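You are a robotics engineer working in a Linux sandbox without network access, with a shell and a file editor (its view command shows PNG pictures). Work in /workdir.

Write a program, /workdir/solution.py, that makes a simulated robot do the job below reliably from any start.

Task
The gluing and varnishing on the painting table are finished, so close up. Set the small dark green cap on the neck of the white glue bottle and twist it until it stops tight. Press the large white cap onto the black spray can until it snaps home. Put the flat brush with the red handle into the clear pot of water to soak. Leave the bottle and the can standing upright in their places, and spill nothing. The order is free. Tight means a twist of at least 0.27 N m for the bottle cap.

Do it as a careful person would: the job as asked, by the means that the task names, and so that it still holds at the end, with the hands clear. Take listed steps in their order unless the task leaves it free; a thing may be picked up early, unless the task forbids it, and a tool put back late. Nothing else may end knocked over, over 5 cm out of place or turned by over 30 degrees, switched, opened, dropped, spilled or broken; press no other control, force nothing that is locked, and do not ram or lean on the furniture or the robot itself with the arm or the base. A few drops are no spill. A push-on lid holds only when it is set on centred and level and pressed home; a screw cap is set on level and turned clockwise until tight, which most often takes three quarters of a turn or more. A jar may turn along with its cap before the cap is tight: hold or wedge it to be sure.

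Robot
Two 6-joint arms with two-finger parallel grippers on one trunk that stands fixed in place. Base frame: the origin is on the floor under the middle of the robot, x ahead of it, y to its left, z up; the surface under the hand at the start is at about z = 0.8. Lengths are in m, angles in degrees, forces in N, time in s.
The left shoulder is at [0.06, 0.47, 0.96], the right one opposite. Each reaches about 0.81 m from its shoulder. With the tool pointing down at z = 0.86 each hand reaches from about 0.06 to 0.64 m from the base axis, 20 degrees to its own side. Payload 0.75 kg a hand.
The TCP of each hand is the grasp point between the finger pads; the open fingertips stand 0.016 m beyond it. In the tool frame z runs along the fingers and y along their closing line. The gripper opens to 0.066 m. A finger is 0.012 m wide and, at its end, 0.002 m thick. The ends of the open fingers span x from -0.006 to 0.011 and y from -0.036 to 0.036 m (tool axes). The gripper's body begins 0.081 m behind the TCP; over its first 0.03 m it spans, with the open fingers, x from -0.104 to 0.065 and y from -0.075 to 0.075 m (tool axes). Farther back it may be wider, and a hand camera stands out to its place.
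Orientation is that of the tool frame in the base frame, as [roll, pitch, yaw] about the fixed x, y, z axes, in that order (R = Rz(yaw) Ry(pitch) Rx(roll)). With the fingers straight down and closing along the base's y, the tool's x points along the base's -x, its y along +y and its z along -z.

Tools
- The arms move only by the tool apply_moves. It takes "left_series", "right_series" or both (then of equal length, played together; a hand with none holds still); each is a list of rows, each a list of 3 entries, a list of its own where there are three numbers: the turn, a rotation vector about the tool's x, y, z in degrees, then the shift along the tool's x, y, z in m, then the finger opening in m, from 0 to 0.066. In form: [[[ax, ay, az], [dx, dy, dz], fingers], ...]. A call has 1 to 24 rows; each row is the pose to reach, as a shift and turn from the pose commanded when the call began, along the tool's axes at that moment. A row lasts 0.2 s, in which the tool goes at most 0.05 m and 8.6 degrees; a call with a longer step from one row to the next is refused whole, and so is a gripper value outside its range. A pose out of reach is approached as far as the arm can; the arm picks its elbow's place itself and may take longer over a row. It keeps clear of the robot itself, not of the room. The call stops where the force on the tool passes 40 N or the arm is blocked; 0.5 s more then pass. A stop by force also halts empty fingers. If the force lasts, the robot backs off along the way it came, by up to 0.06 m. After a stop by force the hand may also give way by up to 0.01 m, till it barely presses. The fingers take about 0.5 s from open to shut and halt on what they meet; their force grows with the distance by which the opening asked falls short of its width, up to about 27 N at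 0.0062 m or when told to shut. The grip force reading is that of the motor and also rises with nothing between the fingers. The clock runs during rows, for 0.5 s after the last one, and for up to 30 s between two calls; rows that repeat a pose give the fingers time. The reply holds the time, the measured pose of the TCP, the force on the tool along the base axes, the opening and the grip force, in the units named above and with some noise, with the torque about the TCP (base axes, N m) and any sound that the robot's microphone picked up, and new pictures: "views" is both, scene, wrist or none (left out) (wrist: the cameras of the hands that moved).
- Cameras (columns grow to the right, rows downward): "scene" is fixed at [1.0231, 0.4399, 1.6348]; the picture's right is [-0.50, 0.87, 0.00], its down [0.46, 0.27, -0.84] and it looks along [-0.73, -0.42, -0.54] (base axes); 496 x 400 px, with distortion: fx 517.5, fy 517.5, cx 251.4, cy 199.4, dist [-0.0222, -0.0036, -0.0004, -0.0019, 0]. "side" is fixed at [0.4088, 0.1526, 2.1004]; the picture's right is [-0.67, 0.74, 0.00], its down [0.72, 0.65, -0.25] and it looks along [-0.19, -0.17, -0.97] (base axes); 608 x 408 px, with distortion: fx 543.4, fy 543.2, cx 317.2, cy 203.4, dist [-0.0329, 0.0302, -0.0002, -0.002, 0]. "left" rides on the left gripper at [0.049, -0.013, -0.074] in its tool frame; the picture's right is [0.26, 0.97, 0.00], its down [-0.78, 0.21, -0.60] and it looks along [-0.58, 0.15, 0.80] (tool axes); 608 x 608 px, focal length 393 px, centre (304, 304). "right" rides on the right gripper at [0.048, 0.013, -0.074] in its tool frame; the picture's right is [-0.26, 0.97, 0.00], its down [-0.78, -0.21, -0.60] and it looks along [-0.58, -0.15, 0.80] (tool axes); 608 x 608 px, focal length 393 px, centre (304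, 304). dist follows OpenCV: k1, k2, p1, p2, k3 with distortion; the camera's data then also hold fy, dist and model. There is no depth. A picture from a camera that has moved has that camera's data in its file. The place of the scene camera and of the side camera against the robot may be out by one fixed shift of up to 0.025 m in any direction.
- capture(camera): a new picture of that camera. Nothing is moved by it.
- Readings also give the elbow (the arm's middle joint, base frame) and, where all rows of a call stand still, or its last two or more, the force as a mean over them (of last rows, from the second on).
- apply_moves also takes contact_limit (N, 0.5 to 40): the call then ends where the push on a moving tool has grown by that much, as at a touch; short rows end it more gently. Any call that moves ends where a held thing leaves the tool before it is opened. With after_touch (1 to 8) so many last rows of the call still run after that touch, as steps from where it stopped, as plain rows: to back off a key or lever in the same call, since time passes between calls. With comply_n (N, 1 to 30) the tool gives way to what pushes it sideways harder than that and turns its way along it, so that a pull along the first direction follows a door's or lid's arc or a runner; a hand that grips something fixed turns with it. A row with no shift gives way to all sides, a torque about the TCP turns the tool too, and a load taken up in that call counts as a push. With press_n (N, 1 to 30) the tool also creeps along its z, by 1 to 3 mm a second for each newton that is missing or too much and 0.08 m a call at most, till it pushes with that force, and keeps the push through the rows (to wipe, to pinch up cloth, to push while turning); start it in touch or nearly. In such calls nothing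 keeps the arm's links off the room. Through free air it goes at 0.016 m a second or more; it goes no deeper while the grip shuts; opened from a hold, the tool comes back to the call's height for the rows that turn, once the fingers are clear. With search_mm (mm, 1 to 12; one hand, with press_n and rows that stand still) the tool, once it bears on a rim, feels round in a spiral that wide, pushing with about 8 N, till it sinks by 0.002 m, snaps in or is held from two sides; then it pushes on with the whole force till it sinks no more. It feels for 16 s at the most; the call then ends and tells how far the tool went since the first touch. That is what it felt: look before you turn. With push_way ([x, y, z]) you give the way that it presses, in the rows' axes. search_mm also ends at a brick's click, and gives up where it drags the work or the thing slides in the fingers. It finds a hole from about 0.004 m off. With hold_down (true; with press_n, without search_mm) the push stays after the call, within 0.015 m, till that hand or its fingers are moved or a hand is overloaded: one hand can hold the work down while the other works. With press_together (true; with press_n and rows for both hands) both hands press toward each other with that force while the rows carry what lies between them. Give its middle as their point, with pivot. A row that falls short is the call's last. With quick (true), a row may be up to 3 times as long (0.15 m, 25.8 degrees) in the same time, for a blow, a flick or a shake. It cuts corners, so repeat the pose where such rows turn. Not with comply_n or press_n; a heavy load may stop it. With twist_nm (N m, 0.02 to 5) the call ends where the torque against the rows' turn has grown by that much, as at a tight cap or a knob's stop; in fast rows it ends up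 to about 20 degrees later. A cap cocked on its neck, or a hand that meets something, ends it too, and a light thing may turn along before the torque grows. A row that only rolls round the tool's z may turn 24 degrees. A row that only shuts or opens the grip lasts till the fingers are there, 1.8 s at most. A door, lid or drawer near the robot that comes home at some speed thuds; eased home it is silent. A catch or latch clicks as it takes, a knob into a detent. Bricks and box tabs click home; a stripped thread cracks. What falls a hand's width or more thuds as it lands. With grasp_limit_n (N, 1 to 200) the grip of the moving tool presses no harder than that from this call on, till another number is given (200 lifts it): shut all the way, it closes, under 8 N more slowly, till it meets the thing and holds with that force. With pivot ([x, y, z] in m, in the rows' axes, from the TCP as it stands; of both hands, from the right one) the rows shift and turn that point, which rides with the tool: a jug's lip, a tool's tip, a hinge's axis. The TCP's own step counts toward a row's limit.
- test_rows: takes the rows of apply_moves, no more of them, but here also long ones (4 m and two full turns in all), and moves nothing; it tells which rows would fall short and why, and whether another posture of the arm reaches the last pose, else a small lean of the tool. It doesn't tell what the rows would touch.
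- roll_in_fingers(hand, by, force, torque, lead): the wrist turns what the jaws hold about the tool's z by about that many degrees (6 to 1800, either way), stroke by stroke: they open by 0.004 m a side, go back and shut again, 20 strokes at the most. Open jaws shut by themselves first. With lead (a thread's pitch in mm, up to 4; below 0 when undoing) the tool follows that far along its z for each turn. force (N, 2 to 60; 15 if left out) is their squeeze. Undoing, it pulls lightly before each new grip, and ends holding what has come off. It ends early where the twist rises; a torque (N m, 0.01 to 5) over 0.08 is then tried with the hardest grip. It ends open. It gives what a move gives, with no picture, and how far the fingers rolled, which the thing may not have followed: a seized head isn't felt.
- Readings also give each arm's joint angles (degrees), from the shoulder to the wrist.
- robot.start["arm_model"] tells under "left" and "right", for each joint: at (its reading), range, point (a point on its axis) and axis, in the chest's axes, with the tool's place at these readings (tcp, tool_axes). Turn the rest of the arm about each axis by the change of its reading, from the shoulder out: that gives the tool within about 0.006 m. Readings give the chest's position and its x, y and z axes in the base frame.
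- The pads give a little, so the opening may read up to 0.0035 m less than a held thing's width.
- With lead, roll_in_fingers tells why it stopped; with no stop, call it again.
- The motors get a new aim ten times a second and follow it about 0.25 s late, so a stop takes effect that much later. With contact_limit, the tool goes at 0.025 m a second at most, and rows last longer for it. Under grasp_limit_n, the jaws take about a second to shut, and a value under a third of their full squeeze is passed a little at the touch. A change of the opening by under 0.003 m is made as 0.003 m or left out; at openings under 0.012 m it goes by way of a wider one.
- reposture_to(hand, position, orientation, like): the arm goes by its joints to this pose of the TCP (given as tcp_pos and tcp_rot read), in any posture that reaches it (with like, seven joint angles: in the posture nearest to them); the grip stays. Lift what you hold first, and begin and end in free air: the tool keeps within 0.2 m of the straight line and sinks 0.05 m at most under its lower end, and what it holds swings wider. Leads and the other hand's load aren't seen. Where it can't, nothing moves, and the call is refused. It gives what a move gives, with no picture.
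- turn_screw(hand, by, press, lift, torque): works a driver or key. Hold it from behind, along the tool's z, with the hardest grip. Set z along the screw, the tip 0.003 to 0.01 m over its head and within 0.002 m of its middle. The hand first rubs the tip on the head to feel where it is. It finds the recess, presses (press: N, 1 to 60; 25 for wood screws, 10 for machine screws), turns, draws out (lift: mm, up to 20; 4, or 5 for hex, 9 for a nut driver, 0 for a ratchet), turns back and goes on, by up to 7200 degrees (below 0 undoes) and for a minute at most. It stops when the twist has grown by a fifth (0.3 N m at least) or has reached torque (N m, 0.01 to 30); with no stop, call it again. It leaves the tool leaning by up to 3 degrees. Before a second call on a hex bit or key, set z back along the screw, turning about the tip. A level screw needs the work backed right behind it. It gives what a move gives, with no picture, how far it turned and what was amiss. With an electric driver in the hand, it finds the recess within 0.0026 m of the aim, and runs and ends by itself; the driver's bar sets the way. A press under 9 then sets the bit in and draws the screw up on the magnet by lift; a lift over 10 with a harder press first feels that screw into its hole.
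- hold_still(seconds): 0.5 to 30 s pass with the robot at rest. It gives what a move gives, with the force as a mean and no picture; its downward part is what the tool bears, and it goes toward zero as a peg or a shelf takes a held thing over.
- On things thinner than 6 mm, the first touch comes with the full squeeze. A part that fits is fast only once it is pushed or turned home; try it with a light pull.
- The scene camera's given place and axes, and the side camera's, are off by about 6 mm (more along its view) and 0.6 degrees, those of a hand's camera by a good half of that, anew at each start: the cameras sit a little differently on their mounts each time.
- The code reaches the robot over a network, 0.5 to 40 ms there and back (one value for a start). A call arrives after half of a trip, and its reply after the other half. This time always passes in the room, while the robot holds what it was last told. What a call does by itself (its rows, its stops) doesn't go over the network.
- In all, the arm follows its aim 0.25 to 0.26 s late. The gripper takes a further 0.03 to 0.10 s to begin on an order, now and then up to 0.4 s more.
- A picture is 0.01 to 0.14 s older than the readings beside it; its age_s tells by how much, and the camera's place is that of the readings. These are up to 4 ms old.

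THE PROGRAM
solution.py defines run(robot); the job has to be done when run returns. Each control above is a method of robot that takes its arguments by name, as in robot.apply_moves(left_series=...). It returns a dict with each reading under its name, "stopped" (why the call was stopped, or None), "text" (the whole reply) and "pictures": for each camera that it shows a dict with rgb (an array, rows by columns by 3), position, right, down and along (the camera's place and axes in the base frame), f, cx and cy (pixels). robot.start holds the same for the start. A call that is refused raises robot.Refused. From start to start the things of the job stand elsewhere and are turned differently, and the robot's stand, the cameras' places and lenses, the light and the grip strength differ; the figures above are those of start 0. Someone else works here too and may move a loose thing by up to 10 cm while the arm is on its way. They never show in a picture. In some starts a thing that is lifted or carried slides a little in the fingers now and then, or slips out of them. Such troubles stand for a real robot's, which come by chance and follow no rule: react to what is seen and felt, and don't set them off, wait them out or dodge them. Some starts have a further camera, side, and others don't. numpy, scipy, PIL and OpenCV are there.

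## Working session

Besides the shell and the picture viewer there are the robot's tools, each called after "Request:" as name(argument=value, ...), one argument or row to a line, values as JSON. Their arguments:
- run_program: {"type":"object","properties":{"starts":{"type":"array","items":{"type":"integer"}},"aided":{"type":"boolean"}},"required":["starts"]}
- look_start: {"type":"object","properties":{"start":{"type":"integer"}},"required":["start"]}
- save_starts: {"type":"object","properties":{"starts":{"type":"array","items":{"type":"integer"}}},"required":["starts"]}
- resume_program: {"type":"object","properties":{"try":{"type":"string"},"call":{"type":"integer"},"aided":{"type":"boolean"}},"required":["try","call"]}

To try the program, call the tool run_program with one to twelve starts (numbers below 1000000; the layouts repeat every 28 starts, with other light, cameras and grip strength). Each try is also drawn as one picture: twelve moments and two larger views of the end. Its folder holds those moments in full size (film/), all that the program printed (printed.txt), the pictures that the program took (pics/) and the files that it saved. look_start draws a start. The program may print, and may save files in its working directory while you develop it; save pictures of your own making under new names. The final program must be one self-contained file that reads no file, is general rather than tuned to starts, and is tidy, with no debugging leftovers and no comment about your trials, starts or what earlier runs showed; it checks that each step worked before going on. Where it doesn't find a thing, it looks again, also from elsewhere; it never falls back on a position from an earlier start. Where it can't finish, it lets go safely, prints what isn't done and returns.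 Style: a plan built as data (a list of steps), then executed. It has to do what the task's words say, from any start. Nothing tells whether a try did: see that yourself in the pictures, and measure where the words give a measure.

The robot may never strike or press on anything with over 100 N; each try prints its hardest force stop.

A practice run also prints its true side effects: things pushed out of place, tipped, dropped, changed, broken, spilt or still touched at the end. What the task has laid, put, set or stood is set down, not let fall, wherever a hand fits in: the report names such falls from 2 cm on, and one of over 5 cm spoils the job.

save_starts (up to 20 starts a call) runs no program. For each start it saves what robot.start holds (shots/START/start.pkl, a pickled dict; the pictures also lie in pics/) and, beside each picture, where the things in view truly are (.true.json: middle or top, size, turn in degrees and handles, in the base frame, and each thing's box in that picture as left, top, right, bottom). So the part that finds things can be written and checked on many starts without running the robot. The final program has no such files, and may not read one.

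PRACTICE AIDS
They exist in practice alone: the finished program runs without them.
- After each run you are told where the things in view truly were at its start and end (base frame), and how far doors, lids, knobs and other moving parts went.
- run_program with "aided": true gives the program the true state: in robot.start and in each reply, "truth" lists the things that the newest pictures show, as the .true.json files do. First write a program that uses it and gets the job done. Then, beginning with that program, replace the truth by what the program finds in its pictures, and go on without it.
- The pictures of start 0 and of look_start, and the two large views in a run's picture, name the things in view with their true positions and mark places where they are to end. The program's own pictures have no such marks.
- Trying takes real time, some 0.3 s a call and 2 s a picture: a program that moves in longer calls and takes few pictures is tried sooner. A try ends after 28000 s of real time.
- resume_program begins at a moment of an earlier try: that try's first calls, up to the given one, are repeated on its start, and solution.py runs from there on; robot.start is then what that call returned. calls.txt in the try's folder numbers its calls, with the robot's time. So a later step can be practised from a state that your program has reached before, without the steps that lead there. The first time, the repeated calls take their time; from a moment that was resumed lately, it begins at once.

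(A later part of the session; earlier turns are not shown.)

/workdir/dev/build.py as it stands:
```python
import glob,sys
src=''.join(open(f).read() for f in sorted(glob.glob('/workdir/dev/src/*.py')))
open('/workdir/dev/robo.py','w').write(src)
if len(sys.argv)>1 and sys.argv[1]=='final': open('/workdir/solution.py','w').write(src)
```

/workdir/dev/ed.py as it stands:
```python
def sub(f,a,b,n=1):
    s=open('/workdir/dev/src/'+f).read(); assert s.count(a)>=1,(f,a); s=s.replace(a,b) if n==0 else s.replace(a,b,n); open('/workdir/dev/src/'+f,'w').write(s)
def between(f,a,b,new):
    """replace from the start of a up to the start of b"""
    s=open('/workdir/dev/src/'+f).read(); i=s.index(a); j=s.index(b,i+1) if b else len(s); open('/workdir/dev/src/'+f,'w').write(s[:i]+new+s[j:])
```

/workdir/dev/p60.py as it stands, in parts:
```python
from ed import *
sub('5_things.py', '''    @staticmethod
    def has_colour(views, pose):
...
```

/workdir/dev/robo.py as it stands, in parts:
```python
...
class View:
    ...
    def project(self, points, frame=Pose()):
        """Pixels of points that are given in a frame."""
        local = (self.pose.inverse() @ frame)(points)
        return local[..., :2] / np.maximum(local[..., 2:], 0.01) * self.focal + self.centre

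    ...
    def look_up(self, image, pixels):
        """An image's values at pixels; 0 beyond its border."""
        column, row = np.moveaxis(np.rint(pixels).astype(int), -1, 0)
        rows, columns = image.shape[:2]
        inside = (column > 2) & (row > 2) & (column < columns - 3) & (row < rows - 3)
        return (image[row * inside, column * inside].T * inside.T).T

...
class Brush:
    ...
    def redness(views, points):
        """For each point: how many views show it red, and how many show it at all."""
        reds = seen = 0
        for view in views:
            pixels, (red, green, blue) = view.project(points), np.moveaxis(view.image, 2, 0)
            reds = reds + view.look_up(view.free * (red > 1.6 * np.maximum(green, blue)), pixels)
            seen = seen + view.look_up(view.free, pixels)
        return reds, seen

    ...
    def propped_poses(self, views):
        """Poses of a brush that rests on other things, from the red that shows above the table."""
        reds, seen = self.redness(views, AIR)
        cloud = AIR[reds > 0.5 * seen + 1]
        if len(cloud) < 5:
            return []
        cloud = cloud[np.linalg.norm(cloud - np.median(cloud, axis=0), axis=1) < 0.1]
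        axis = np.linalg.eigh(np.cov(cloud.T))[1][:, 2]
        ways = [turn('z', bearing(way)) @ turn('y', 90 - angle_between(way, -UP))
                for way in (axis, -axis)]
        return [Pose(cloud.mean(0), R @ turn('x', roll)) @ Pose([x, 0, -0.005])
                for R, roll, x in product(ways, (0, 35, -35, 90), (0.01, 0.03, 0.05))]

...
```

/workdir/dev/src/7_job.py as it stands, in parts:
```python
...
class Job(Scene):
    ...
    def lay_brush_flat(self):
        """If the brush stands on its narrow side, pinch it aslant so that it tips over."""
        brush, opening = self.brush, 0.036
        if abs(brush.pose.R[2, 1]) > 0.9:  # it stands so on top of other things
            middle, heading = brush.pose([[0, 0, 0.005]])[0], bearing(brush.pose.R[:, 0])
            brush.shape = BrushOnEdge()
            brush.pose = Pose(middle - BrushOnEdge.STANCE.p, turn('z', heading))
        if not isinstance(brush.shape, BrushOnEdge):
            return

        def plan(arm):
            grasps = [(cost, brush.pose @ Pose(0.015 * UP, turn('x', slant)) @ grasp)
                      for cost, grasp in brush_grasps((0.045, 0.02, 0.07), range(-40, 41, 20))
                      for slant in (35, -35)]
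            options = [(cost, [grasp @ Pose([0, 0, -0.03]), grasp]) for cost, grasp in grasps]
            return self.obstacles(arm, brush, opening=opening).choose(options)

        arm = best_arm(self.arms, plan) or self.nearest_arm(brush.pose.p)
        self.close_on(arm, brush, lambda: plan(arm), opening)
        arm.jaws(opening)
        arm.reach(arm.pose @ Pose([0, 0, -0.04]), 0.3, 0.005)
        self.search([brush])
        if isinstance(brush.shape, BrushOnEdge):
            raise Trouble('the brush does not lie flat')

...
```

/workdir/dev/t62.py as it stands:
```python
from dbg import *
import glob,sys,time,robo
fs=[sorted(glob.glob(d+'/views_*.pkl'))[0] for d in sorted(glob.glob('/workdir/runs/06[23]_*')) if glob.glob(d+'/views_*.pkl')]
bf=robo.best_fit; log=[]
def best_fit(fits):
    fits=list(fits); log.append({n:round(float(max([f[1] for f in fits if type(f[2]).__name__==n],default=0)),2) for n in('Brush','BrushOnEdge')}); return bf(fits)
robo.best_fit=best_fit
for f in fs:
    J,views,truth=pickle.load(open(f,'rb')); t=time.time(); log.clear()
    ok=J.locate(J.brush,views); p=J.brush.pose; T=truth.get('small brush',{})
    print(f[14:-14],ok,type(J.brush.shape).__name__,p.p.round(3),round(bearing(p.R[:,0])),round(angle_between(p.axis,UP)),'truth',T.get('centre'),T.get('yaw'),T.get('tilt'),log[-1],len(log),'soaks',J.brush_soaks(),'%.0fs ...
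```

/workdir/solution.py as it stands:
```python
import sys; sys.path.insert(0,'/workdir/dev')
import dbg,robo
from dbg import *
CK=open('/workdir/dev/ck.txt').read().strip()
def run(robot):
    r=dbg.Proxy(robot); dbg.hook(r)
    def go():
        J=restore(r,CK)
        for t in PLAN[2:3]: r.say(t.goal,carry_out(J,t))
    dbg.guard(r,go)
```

```bash
cd /workdir/dev; export OMP_NUM_THREADS=1; python - <<'EOF'
from ed import *
between('5_things.py','''            pixels, (red, green, blue) = view.project(points)''','''        return reds, seen''','''            pixels = view.project(points)
            red, green, blue = view.look_up(view.image, pixels).T
            free = view.look_up(view.free, pixels)
            reds, seen = reds + free * (red > 1.6 * np.maximum(green, blue)), seen + free
''')
sub('5_things.py','''        if len(cloud) < 5:
            return []
        cloud = cloud[np.linalg.norm(cloud - np.median(cloud, axis=0), axis=1) < 0.1]
''','''        if len(cloud):
            cloud = cloud[np.linalg.norm(cloud - np.median(cloud, axis=0), axis=1) < 0.1]
        if len(cloud) < 5:
            return []
''')
EOF
python build.py final; awk 'length>100' robo.py; cp ../solution.py final_v3.py; sed -i 's/^fs=\(.*\)$/fs=\1[::2]/' t62.py; timeout 100 python t62.py | cut -c1-190; grep -n "open(\|pickle\|truth\|/workdir" ../solution.py
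```

```text
062_start0 True Brush [ 0.375 -0.114  0.898] 104 73 truth [0.373, -0.111, 0.896] 105.0 72 {'Brush': 0.52, 'BrushOnEdge': 0.0} 4 soaks True 9s
062_start2 True Brush [ 0.423 -0.025  0.919] 45 4 truth [0.42, -0.024, 0.924] 45.0 1 {'Brush': 0.62, 'BrushOnEdge': 0.0} 4 soaks False 8s
062_start4 True Brush [ 0.432 -0.105  0.92 ] -30 7 truth [0.433, -0.109, 0.924] -30.0 1 {'Brush': 0.61, 'BrushOnEdge': 0.0} 4 soaks False 9s
063_start10 True Brush [0.513 0.036 0.808] -161 4 truth [0.516, 0.037, 0.811] -161.0 173 {'Brush': 0.61, 'BrushOnEdge': 0.46} 3 soaks False 5s
063_start18 True Brush [ 0.329 -0.044  0.802] 94 0 truth [0.328, -0.042, 0.805] 94.0 0 {'Brush': 0.56, 'BrushOnEdge': 0.36} 1 soaks False 0s
063_start8 True Brush [ 0.446 -0.002  0.93 ] -98 73 truth [0.443, -0.005, 0.931] -99.0 90 {'Brush': 0.62, 'BrushOnEdge': 0.0} 4 soaks False 8s
```

```bash
cd /workdir/dev; sed -i 's/abs(brush.pose.R\[2, 1\]) > 0.9:/abs(brush.pose.R[2, 1]) > 0.8:/' src/7_job.py; python build.py final; cp ../solution.py final_v3.py; python -c "import robo"
```

```text
(no output)
```

Request:
run_program(
  starts=[254,255,256,257,258,259,260,261,262,263,264,265],
  aided=false,
)

```text
start 254: the program ran to its end; ended at 525 s after 342 calls; force stops 0; side effects: none; picture: runs/065_start254/film.png
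truly, at the start (base frame, m): glue bottle middle [0.427, 0.229, 0.878], turned 172.0 degrees; spray can middle [0.464, -0.196, 0.905], turned 35.0 degrees; small brush middle [0.31, 0.044, 0.805], turned 71.0 degrees; brush pot middle [0.435, 0.003, 0.86], turned -16.0 degrees; spray nozzle middle [0.464, -0.196, 1.022], slid to -0.0 (shut 0.0, open 0.003); bottle cap middle [0.34, 0.18, 0.809], turned -90.0 degrees; spray can cap middle [0.36, -0.26, 0.827], turned -90.0 degrees
truly, at the end (base frame, m): glue bottle middle [0.427, 0.23, 0.878], turned 173.0 degrees; spray can middle [0.464, -0.196, 0.905], turned 35.0 degrees; small brush middle [0.446, 0.011, 0.887], turned -144.0 degrees; brush pot middle [0.435, 0.003, 0.86], turned -16.0 degrees; bottle cap middle [0.427, 0.23, 0.951], turned 66.0 degrees; spray can cap middle [0.464, -0.196, 1.016], turned -130.0 degrees; spray nozzle middle [0.464, -0.196, 1.022], slid to -0.0 (shut 0.0, open 0.003)
truly, parts that move: spray nozzle slides from 0 (shut) to 3 (open) mm: -0 at the start, -0 to -0 on the way, -0 at the end
The painting table is closed up.

start 255: the program ran to its end; ended at 421 s after 275 calls; force stops 0; side effects: none; picture: runs/065_start255/film.png
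truly, at the start (base frame, m): glue bottle middle [0.404, 0.104, 0.878], turned 84.0 degrees; spray can middle [0.46, -0.204, 0.905], turned 50.0 degrees; small brush middle [0.315, -0.14, 0.805], turned 100.0 degrees; brush pot middle [0.419, -0.064, 0.86], turned -90.0 degrees; spray nozzle middle [0.46, -0.204, 1.022], slid to -0.0 (shut 0.0, open 0.003); bottle cap middle [0.34, 0.13, 0.809], turned -90.0 degrees; spray can cap middle [0.36, -0.31, 0.827], turned -90.0 degrees
truly, at the end (base frame, m): glue bottle middle [0.406, 0.101, 0.878], turned 87.0 degrees; spray can middle [0.459, -0.204, 0.905], turned 50.0 degrees; small brush middle [0.441, -0.046, 0.897], turned -132.0 degrees; brush pot middle [0.419, -0.064, 0.86], turned -90.0 degrees; spray can cap middle [0.459, -0.204, 1.016], turned -67.0 degrees; spray nozzle middle [0.459, -0.204, 1.022], slid to -0.0 (shut 0.0, open 0.003); bottle cap middle [0.406, 0.101, 0.951], turned 98.0 degrees
truly, parts that move: spray nozzle slides from 0 (shut) to 3 (open) mm: -0 at the start, -0 to -0 on the way, -0 at the end
The painting table is closed up.

start 256: the program ran to its end; ended at 373 s after 218 calls; force stops 0; side effects: none; picture: runs/065_start256/film.png
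truly, at the start (base frame, m): glue bottle middle [0.4, 0.054, 0.878], turned -131.0 degrees; spray can middle [0.468, -0.268, 0.905], turned 172.0 degrees; small brush middle [0.292, -0.032, 0.805], turned -67.0 degrees; brush pot middle [0.452, -0.129, 0.86], turned -79.0 degrees; spray nozzle middle [0.468, -0.268, 1.022], slid to -0.0 (shut 0.0, open 0.003); spray can cap middle [0.36, -0.31, 0.827], turned -90.0 degrees; bottle cap middle [0.34, 0.13, 0.809], turned -90.0 degrees
truly, at the end (base frame, m): glue bottle middle [0.402, 0.058, 0.878], turned -131.0 degrees; spray can middle [0.468, -0.268, 0.905], turned 172.0 degrees; small brush middle [0.478, -0.119, 0.897], turned -152.0 degrees; brush pot middle [0.452, -0.129, 0.86], turned -79.0 degrees; spray can cap middle [0.468, -0.268, 1.016], turned -132.0 degrees; spray nozzle middle [0.468, -0.268, 1.022], slid to -0.0 (shut 0.0, open 0.003); bottle cap middle [0.402, 0.058, 0.951], turned 56.0 degrees
truly, parts that move: spray nozzle slides from 0 (shut) to 3 (open) mm: -0 at the start, -0 to -0 on the way, -0 at the end
The painting table is closed up.

start 257: the program ran to its end; ended at 653 s after 395 calls; force stops 0; side effects: none; picture: runs/065_start257/film.png
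truly, at the start (base frame, m): glue bottle middle [0.424, 0.248, 0.878], turned -2.0 degrees; spray can middle [0.301, -0.168, 0.905], turned 130.0 degrees; small brush middle [0.356, 0.06, 0.805], turned 179.0 degrees; brush pot middle [0.413, -0.035, 0.86], turned 14.0 degrees; spray nozzle middle [0.301, -0.168, 1.022], slid to -0.0 (shut 0.0, open 0.003); bottle cap middle [0.34, 0.18, 0.809], turned -90.0 degrees; spray can cap middle [0.36, -0.26, 0.827], turned -90.0 degrees
truly, at the end (base frame, m): glue bottle middle [0.424, 0.251, 0.878], turned -1.0 degrees; spray can middle [0.301, -0.168, 0.905], turned 129.0 degrees; small brush middle [0.425, -0.062, 0.897], turned 111.0 degrees; brush pot middle [0.414, -0.036, 0.86], turned 13.0 degrees; spray can cap middle [0.301, -0.168, 1.016], turned -110.0 degrees; spray nozzle middle [0.301, -0.168, 1.022], slid to -0.0 (shut 0.0, open 0.003); bottle cap middle [0.424, 0.251, 0.951], turned 74.0 degrees
truly, parts that move: spray nozzle slides from 0 (shut) to 3 (open) mm: -0 at the start, -0 to -0 on the way, -0 at the end
Trouble while trying to put the brush into the pot: the brush is not where it was.
Trouble while trying to put the glue bottle back in its place: stopped in row 5 (left hand): the held thing left the tool; the commanded pose is now the measured one.
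The painting table is closed up.

start 258: the program ran to its end; ended at 1561 s after 859 calls; force stops 0; side effects: none; picture: runs/065_start258/film.png
truly, at the start (base frame, m): glue bottle middle [0.407, 0.226, 0.878], turned -3.0 degrees; spray can middle [0.401, -0.171, 0.905], turned 129.0 degrees; small brush middle [0.246, -0.034, 0.805], turned -74.0 degrees; brush pot middle [0.37, -0.042, 0.86], turned 124.0 degrees; spray nozzle middle [0.401, -0.171, 1.022], slid to -0.0 (shut 0.0, open 0.003); spray can cap middle [0.31, -0.26, 0.827], turned -90.0 degrees; bottle cap middle [0.29, 0.18, 0.809], turned -90.0 degrees
truly, at the end (base frame, m): glue bottle middle [0.399, 0.144, 0.878], turned -6.0 degrees; spray can middle [0.401, -0.171, 0.905], turned 129.0 degrees; small brush middle [0.373, -0.055, 0.887], turned 105.0 degrees; brush pot middle [0.37, -0.042, 0.86], turned 124.0 degrees; spray can cap middle [0.401, -0.171, 1.016], turned -53.0 degrees; spray nozzle middle [0.401, -0.171, 1.022], slid to -0.0 (shut 0.0, open 0.003); bottle cap middle [0.399, 0.144, 0.951], turned 95.0 degrees
truly, parts that move: spray nozzle slides from 0 (shut) to 3 (open) mm: -0 at the start, -0 to -0 on the way, -0 at the end
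Trouble while trying to twist the green cap tight: stopped in row 3 (left hand): the held thing left the tool; the commanded pose is now the measured one.
Trouble while trying to twist the green cap tight: stopped in row 4 (left hand): the held thing left the tool; the commanded pose is now the measured one.
Trouble while trying to twist the green cap tight: stopped in row 4 (left hand): the held thing left the tool; the commanded pose is now the measured one.
Trouble while trying to twist the green cap tight: stopped in row 4 (left hand): the held thing left the tool; the commanded pose is now the measured one.
Trouble while trying to twist the green cap tight: the right hand has no room to work.
Trouble while trying to twist the green cap tight: the right hand has no room to work.
Trouble while trying to put the glue bottle back in its place: the bottle cannot be carried by a loose cap.
Trouble while trying to put the glue bottle back in its place: the bottle cannot be carried by a loose cap.
Trouble while trying to put the glue bottle back in its place: the bottle cannot be carried by a loose cap.
Trouble while trying to put the glue bottle back in its place: the bottle cannot be carried by a loose cap.
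Trouble while trying to put the glue bottle back in its place: the bottle cannot be carried by a loose cap.
Trouble while trying to put the glue bottle back in its place: the bottle cannot be carried by a loose cap.
Not done: twist the green cap tight; put the glue bottle back in its place.

start 259: the program ran to its end; ended at 434 s after 279 calls; force stops 0; side effects: none; picture: runs/065_start259/film.png
truly, at the start (base frame, m): glue bottle middle [0.417, 0.104, 0.878], turned 108.0 degrees; spray can middle [0.46, -0.264, 0.905], turned -170.0 degrees; small brush middle [0.369, -0.005, 0.805], turned 10.0 degrees; brush pot middle [0.426, -0.129, 0.86], turned -170.0 degrees; spray nozzle middle [0.46, -0.264, 1.022], slid to -0.0 (shut 0.0, open 0.003); spray can cap middle [0.36, -0.31, 0.827], turned -90.0 degrees; bottle cap middle [0.34, 0.13, 0.809], turned -90.0 degrees
truly, at the end (base frame, m): glue bottle middle [0.418, 0.104, 0.878], turned 110.0 degrees; spray can middle [0.46, -0.264, 0.905], turned -170.0 degrees; small brush middle [0.448, -0.112, 0.896], turned -138.0 degrees; brush pot middle [0.426, -0.129, 0.86], turned -170.0 degrees; spray can cap middle [0.46, -0.264, 1.016], turned -45.0 degrees; spray nozzle middle [0.46, -0.264, 1.022], slid to -0.0 (shut 0.0, open 0.003); bottle cap middle [0.418, 0.104, 0.951], turned 100.0 degrees
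truly, parts that move: spray nozzle slides from 0 (shut) to 3 (open) mm: -0 at the start, -0 to -0 on the way, -0 at the end
The painting table is closed up.

start 260: the program ran to its end; ended at 369 s after 210 calls; force stops 0; side effects: none; picture: runs/065_start260/film.png
truly, at the start (base frame, m): glue bottle middle [0.391, 0.112, 0.878], turned -96.0 degrees; spray can middle [0.463, -0.127, 0.905], turned -136.0 degrees; small brush middle [0.321, -0.095, 0.805], turned -110.0 degrees; brush pot middle [0.446, -0.002, 0.86], turned 99.0 degrees; spray nozzle middle [0.463, -0.127, 1.022], slid to -0.0 (shut 0.0, open 0.003); bottle cap middle [0.34, 0.18, 0.809], turned -90.0 degrees; spray can cap middle [0.36, -0.26, 0.827], turned -90.0 degrees
truly, at the end (base frame, m): glue bottle middle [0.393, 0.112, 0.878], turned -97.0 degrees; spray can middle [0.463, -0.128, 0.905], turned -136.0 degrees; small brush middle [0.471, 0.007, 0.896], turned -159.0 degrees; brush pot middle [0.446, -0.002, 0.86], turned 99.0 degrees; spray can cap middle [0.463, -0.128, 1.016], turned -86.0 degrees; spray nozzle middle [0.463, -0.128, 1.022], slid to -0.0 (shut 0.0, open 0.003); bottle cap middle [0.393, 0.112, 0.951], turned 131.0 degrees
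truly, parts that move: spray nozzle slides from 0 (shut) to 3 (open) mm: -0 at the start, -0 to -0 on the way, -0 at the end
The painting table is closed up.

start 261: the program ran to its end; ended at 673 s after 418 calls; force stops 0; side effects: none; picture: runs/065_start261/film.png
truly, at the start (base frame, m): glue bottle middle [0.509, 0.113, 0.878], turned 15.0 degrees; spray can middle [0.516, -0.231, 0.905], turned 49.0 degrees; small brush middle [0.333, -0.093, 0.805], turned -84.0 degrees; brush pot middle [0.473, -0.041, 0.86], turned -121.0 degrees; spray nozzle middle [0.516, -0.231, 1.022], slid to -0.0 (shut 0.0, open 0.003); bottle cap middle [0.39, 0.18, 0.809], turned -90.0 degrees; spray can cap middle [0.41, -0.26, 0.827], turned -90.0 degrees
truly, at the end (base frame, m): glue bottle middle [0.508, 0.113, 0.878], turned 4.0 degrees; spray can middle [0.518, -0.245, 0.905], turned 53.0 degrees; small brush middle [0.486, -0.018, 0.896], turned -119.0 degrees; brush pot middle [0.473, -0.041, 0.86], turned -121.0 degrees; spray can cap middle [0.518, -0.245, 1.016], turned -131.0 degrees; spray nozzle middle [0.518, -0.245, 1.022], slid to -0.0 (shut 0.0, open 0.003); bottle cap middle [0.508, 0.113, 0.951], turned 39.0 degrees
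truly, parts that move: spray nozzle slides from 0 (shut) to 3 (open) mm: -0 at the start, -0 to -0 on the way, -0 at the end
Trouble while trying to put the brush into the pot: it found no way there; nothing moved.
The painting table is closed up.

start 262: the program ran to its end; ended at 521 s after 333 calls; force stops 0; side effects: none; picture: runs/065_start262/film.png
truly, at the start (base frame, m): glue bottle middle [0.459, 0.201, 0.878], turned 26.0 degrees; spray can middle [0.451, -0.19, 0.905], turned 46.0 degrees; small brush middle [0.276, -0.118, 0.805], turned 81.0 degrees; brush pot middle [0.384, 0.086, 0.86], turned -95.0 degrees; spray nozzle middle [0.451, -0.19, 1.022], slid to -0.0 (shut 0.0, open 0.003); spray can cap middle [0.36, -0.21, 0.827], turned -90.0 degrees; bottle cap middle [0.34, 0.23, 0.809], turned -90.0 degrees
truly, at the end (base frame, m): glue bottle middle [0.458, 0.201, 0.878], turned 27.0 degrees; spray can middle [0.451, -0.19, 0.905], turned 46.0 degrees; small brush middle [0.391, 0.112, 0.896], turned -104.0 degrees; brush pot middle [0.384, 0.086, 0.86], turned -95.0 degrees; spray can cap middle [0.451, -0.19, 1.016], turned -78.0 degrees; spray nozzle middle [0.451, -0.19, 1.022], slid to -0.0 (shut 0.0, open 0.003); bottle cap middle [0.458, 0.201, 0.951], turned -154.0 degrees
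truly, parts that move: spray nozzle slides from 0 (shut) to 3 (open) mm: -0 at the start, -0 to -0 on the way, -0 at the end
The painting table is closed up.

start 263: the program ran to its end; ended at 478 s after 304 calls; force stops 0; side effects: none; picture: runs/065_start263/film.png
truly, at the start (base frame, m): glue bottle middle [0.355, 0.193, 0.878], turned 19.0 degrees; spray can middle [0.413, -0.203, 0.905], turned -23.0 degrees; small brush middle [0.278, -0.104, 0.805], turned 73.0 degrees; brush pot middle [0.392, 0.005, 0.86], turned -116.0 degrees; spray nozzle middle [0.413, -0.203, 1.022], slid to -0.0 (shut 0.0, open 0.003); spray can cap middle [0.31, -0.26, 0.827], turned -90.0 degrees; bottle cap middle [0.29, 0.18, 0.809], turned -90.0 degrees
truly, at the end (base frame, m): glue bottle middle [0.355, 0.194, 0.878], turned 19.0 degrees; spray can middle [0.413, -0.203, 0.905], turned -23.0 degrees; small brush middle [0.405, 0.029, 0.896], turned -112.0 degrees; brush pot middle [0.392, 0.005, 0.86], turned -116.0 degrees; spray can cap middle [0.413, -0.203, 1.016], turned -124.0 degrees; spray nozzle middle [0.413, -0.203, 1.022], slid to -0.0 (shut 0.0, open 0.003); bottle cap middle [0.355, 0.194, 0.951], turned 74.0 degrees
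truly, parts that move: spray nozzle slides from 0 (shut) to 3 (open) mm: -0 at the start, -0 to -0 on the way, -0 at the end
The painting table is closed up.

start 264: the program ran to its end; ended at 755 s after 458 calls; force stops 0; side effects: none; picture: runs/065_start264/film.png
truly, at the start (base frame, m): glue bottle middle [0.404, 0.094, 0.878], turned -108.0 degrees; spray can middle [0.329, -0.202, 0.905], turned 162.0 degrees; small brush middle [0.297, -0.027, 0.805], turned 63.0 degrees; brush pot middle [0.446, -0.036, 0.86], turned 3.0 degrees; spray nozzle middle [0.329, -0.202, 1.022], slid to -0.0 (shut 0.0, open 0.003); bottle cap middle [0.34, 0.13, 0.809], turned -90.0 degrees; spray can cap middle [0.36, -0.31, 0.827], turned -90.0 degrees
truly, at the end (base frame, m): glue bottle middle [0.407, 0.093, 0.878], turned -110.0 degrees; spray can middle [0.329, -0.202, 0.905], turned 162.0 degrees; small brush middle [0.457, -0.029, 0.887], turned -153.0 degrees; brush pot middle [0.446, -0.036, 0.86], turned 3.0 degrees; spray can cap middle [0.329, -0.202, 1.016], turned -94.0 degrees; spray nozzle middle [0.329, -0.202, 1.022], slid to -0.0 (shut 0.0, open 0.003); bottle cap middle [0.407, 0.093, 0.951], turned 85.0 degrees
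truly, parts that move: spray nozzle slides from 0 (shut) to 3 (open) mm: -0 at the start, -0 to -0 on the way, -0 at the end
Trouble while trying to put the brush into the pot: the right hand has no room to work.
Trouble while trying to put the brush into the pot: the brush came to stand off its new spot.
The painting table is closed up.

start 265: the program ran to its end; ended at 463 s after 293 calls; force stops 0; side effects: none; picture: runs/065_start265/film.png
truly, at the start (base frame, m): glue bottle middle [0.473, 0.139, 0.878], turned -62.0 degrees; spray can middle [0.517, -0.267, 0.905], turned -41.0 degrees; small brush middle [0.377, -0.033, 0.805], turned 96.0 degrees; brush pot middle [0.48, -0.024, 0.86], turned -160.0 degrees; spray nozzle middle [0.517, -0.267, 1.022], slid to -0.0 (shut 0.0, open 0.003); bottle cap middle [0.39, 0.13, 0.809], turned -90.0 degrees; spray can cap middle [0.41, -0.31, 0.827], turned -90.0 degrees
truly, at the end (base frame, m): glue bottle middle [0.476, 0.136, 0.878], turned -62.0 degrees; spray can middle [0.517, -0.267, 0.905], turned -41.0 degrees; small brush middle [0.5, -0.003, 0.897], turned -135.0 degrees; brush pot middle [0.48, -0.024, 0.86], turned -159.0 degrees; spray can cap middle [0.517, -0.267, 1.016], turned -43.0 degrees; spray nozzle middle [0.517, -0.267, 1.022], slid to -0.0 (shut 0.0, open 0.003); bottle cap middle [0.476, 0.136, 0.951], turned 92.0 degrees
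truly, parts that move: spray nozzle slides from 0 (shut) to 3 (open) mm: -0 at the start, -0 to -0 on the way, -0 at the end
The painting table is closed up.
```

```bash
cmp /workdir/solution.py /workdir/dev/final_v3.py && echo same
```

```text
same
```

View /workdir/runs/065_start258/film.png

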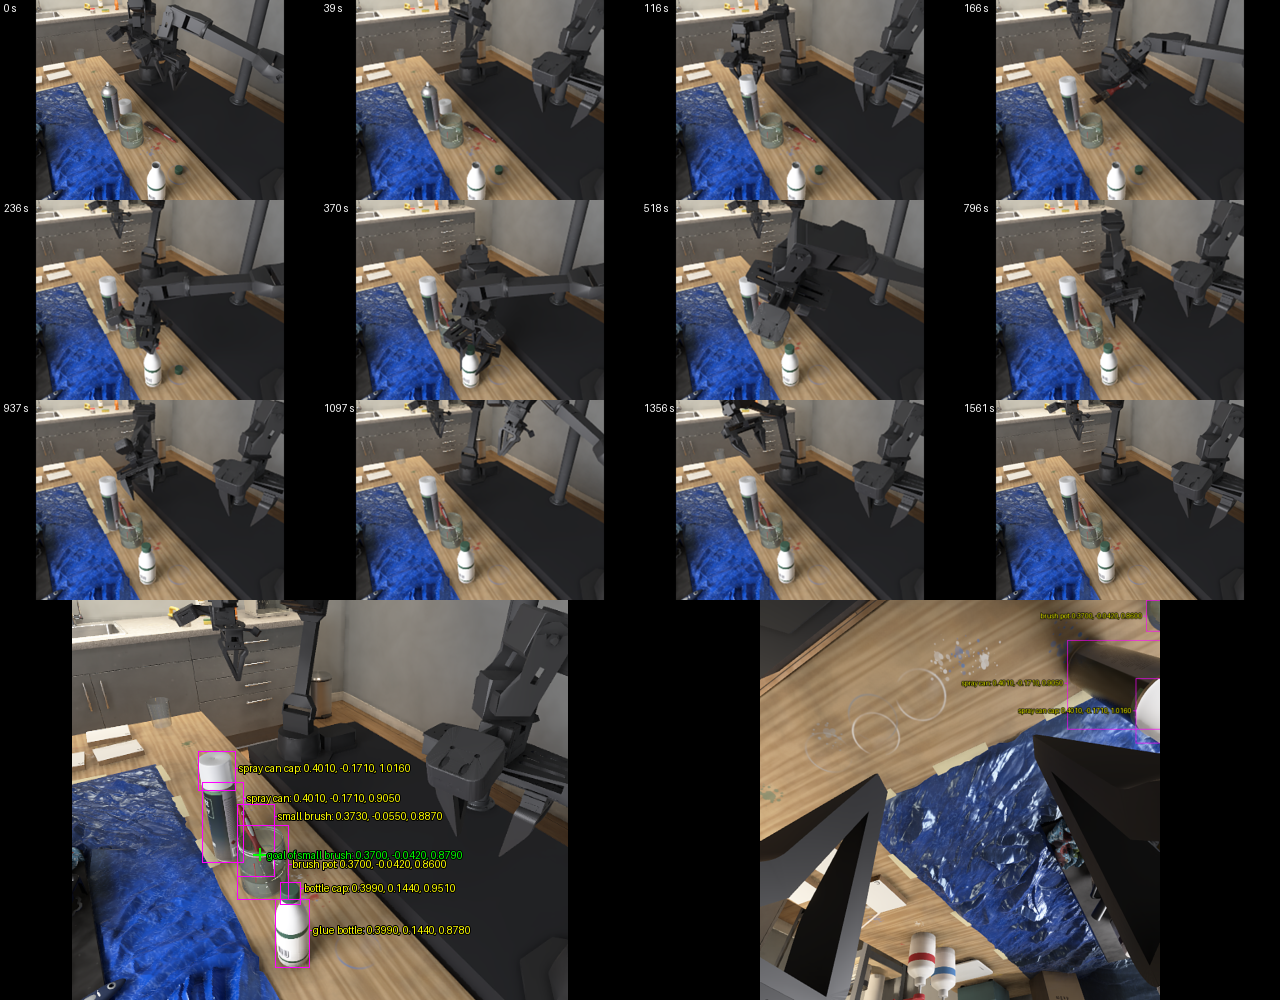

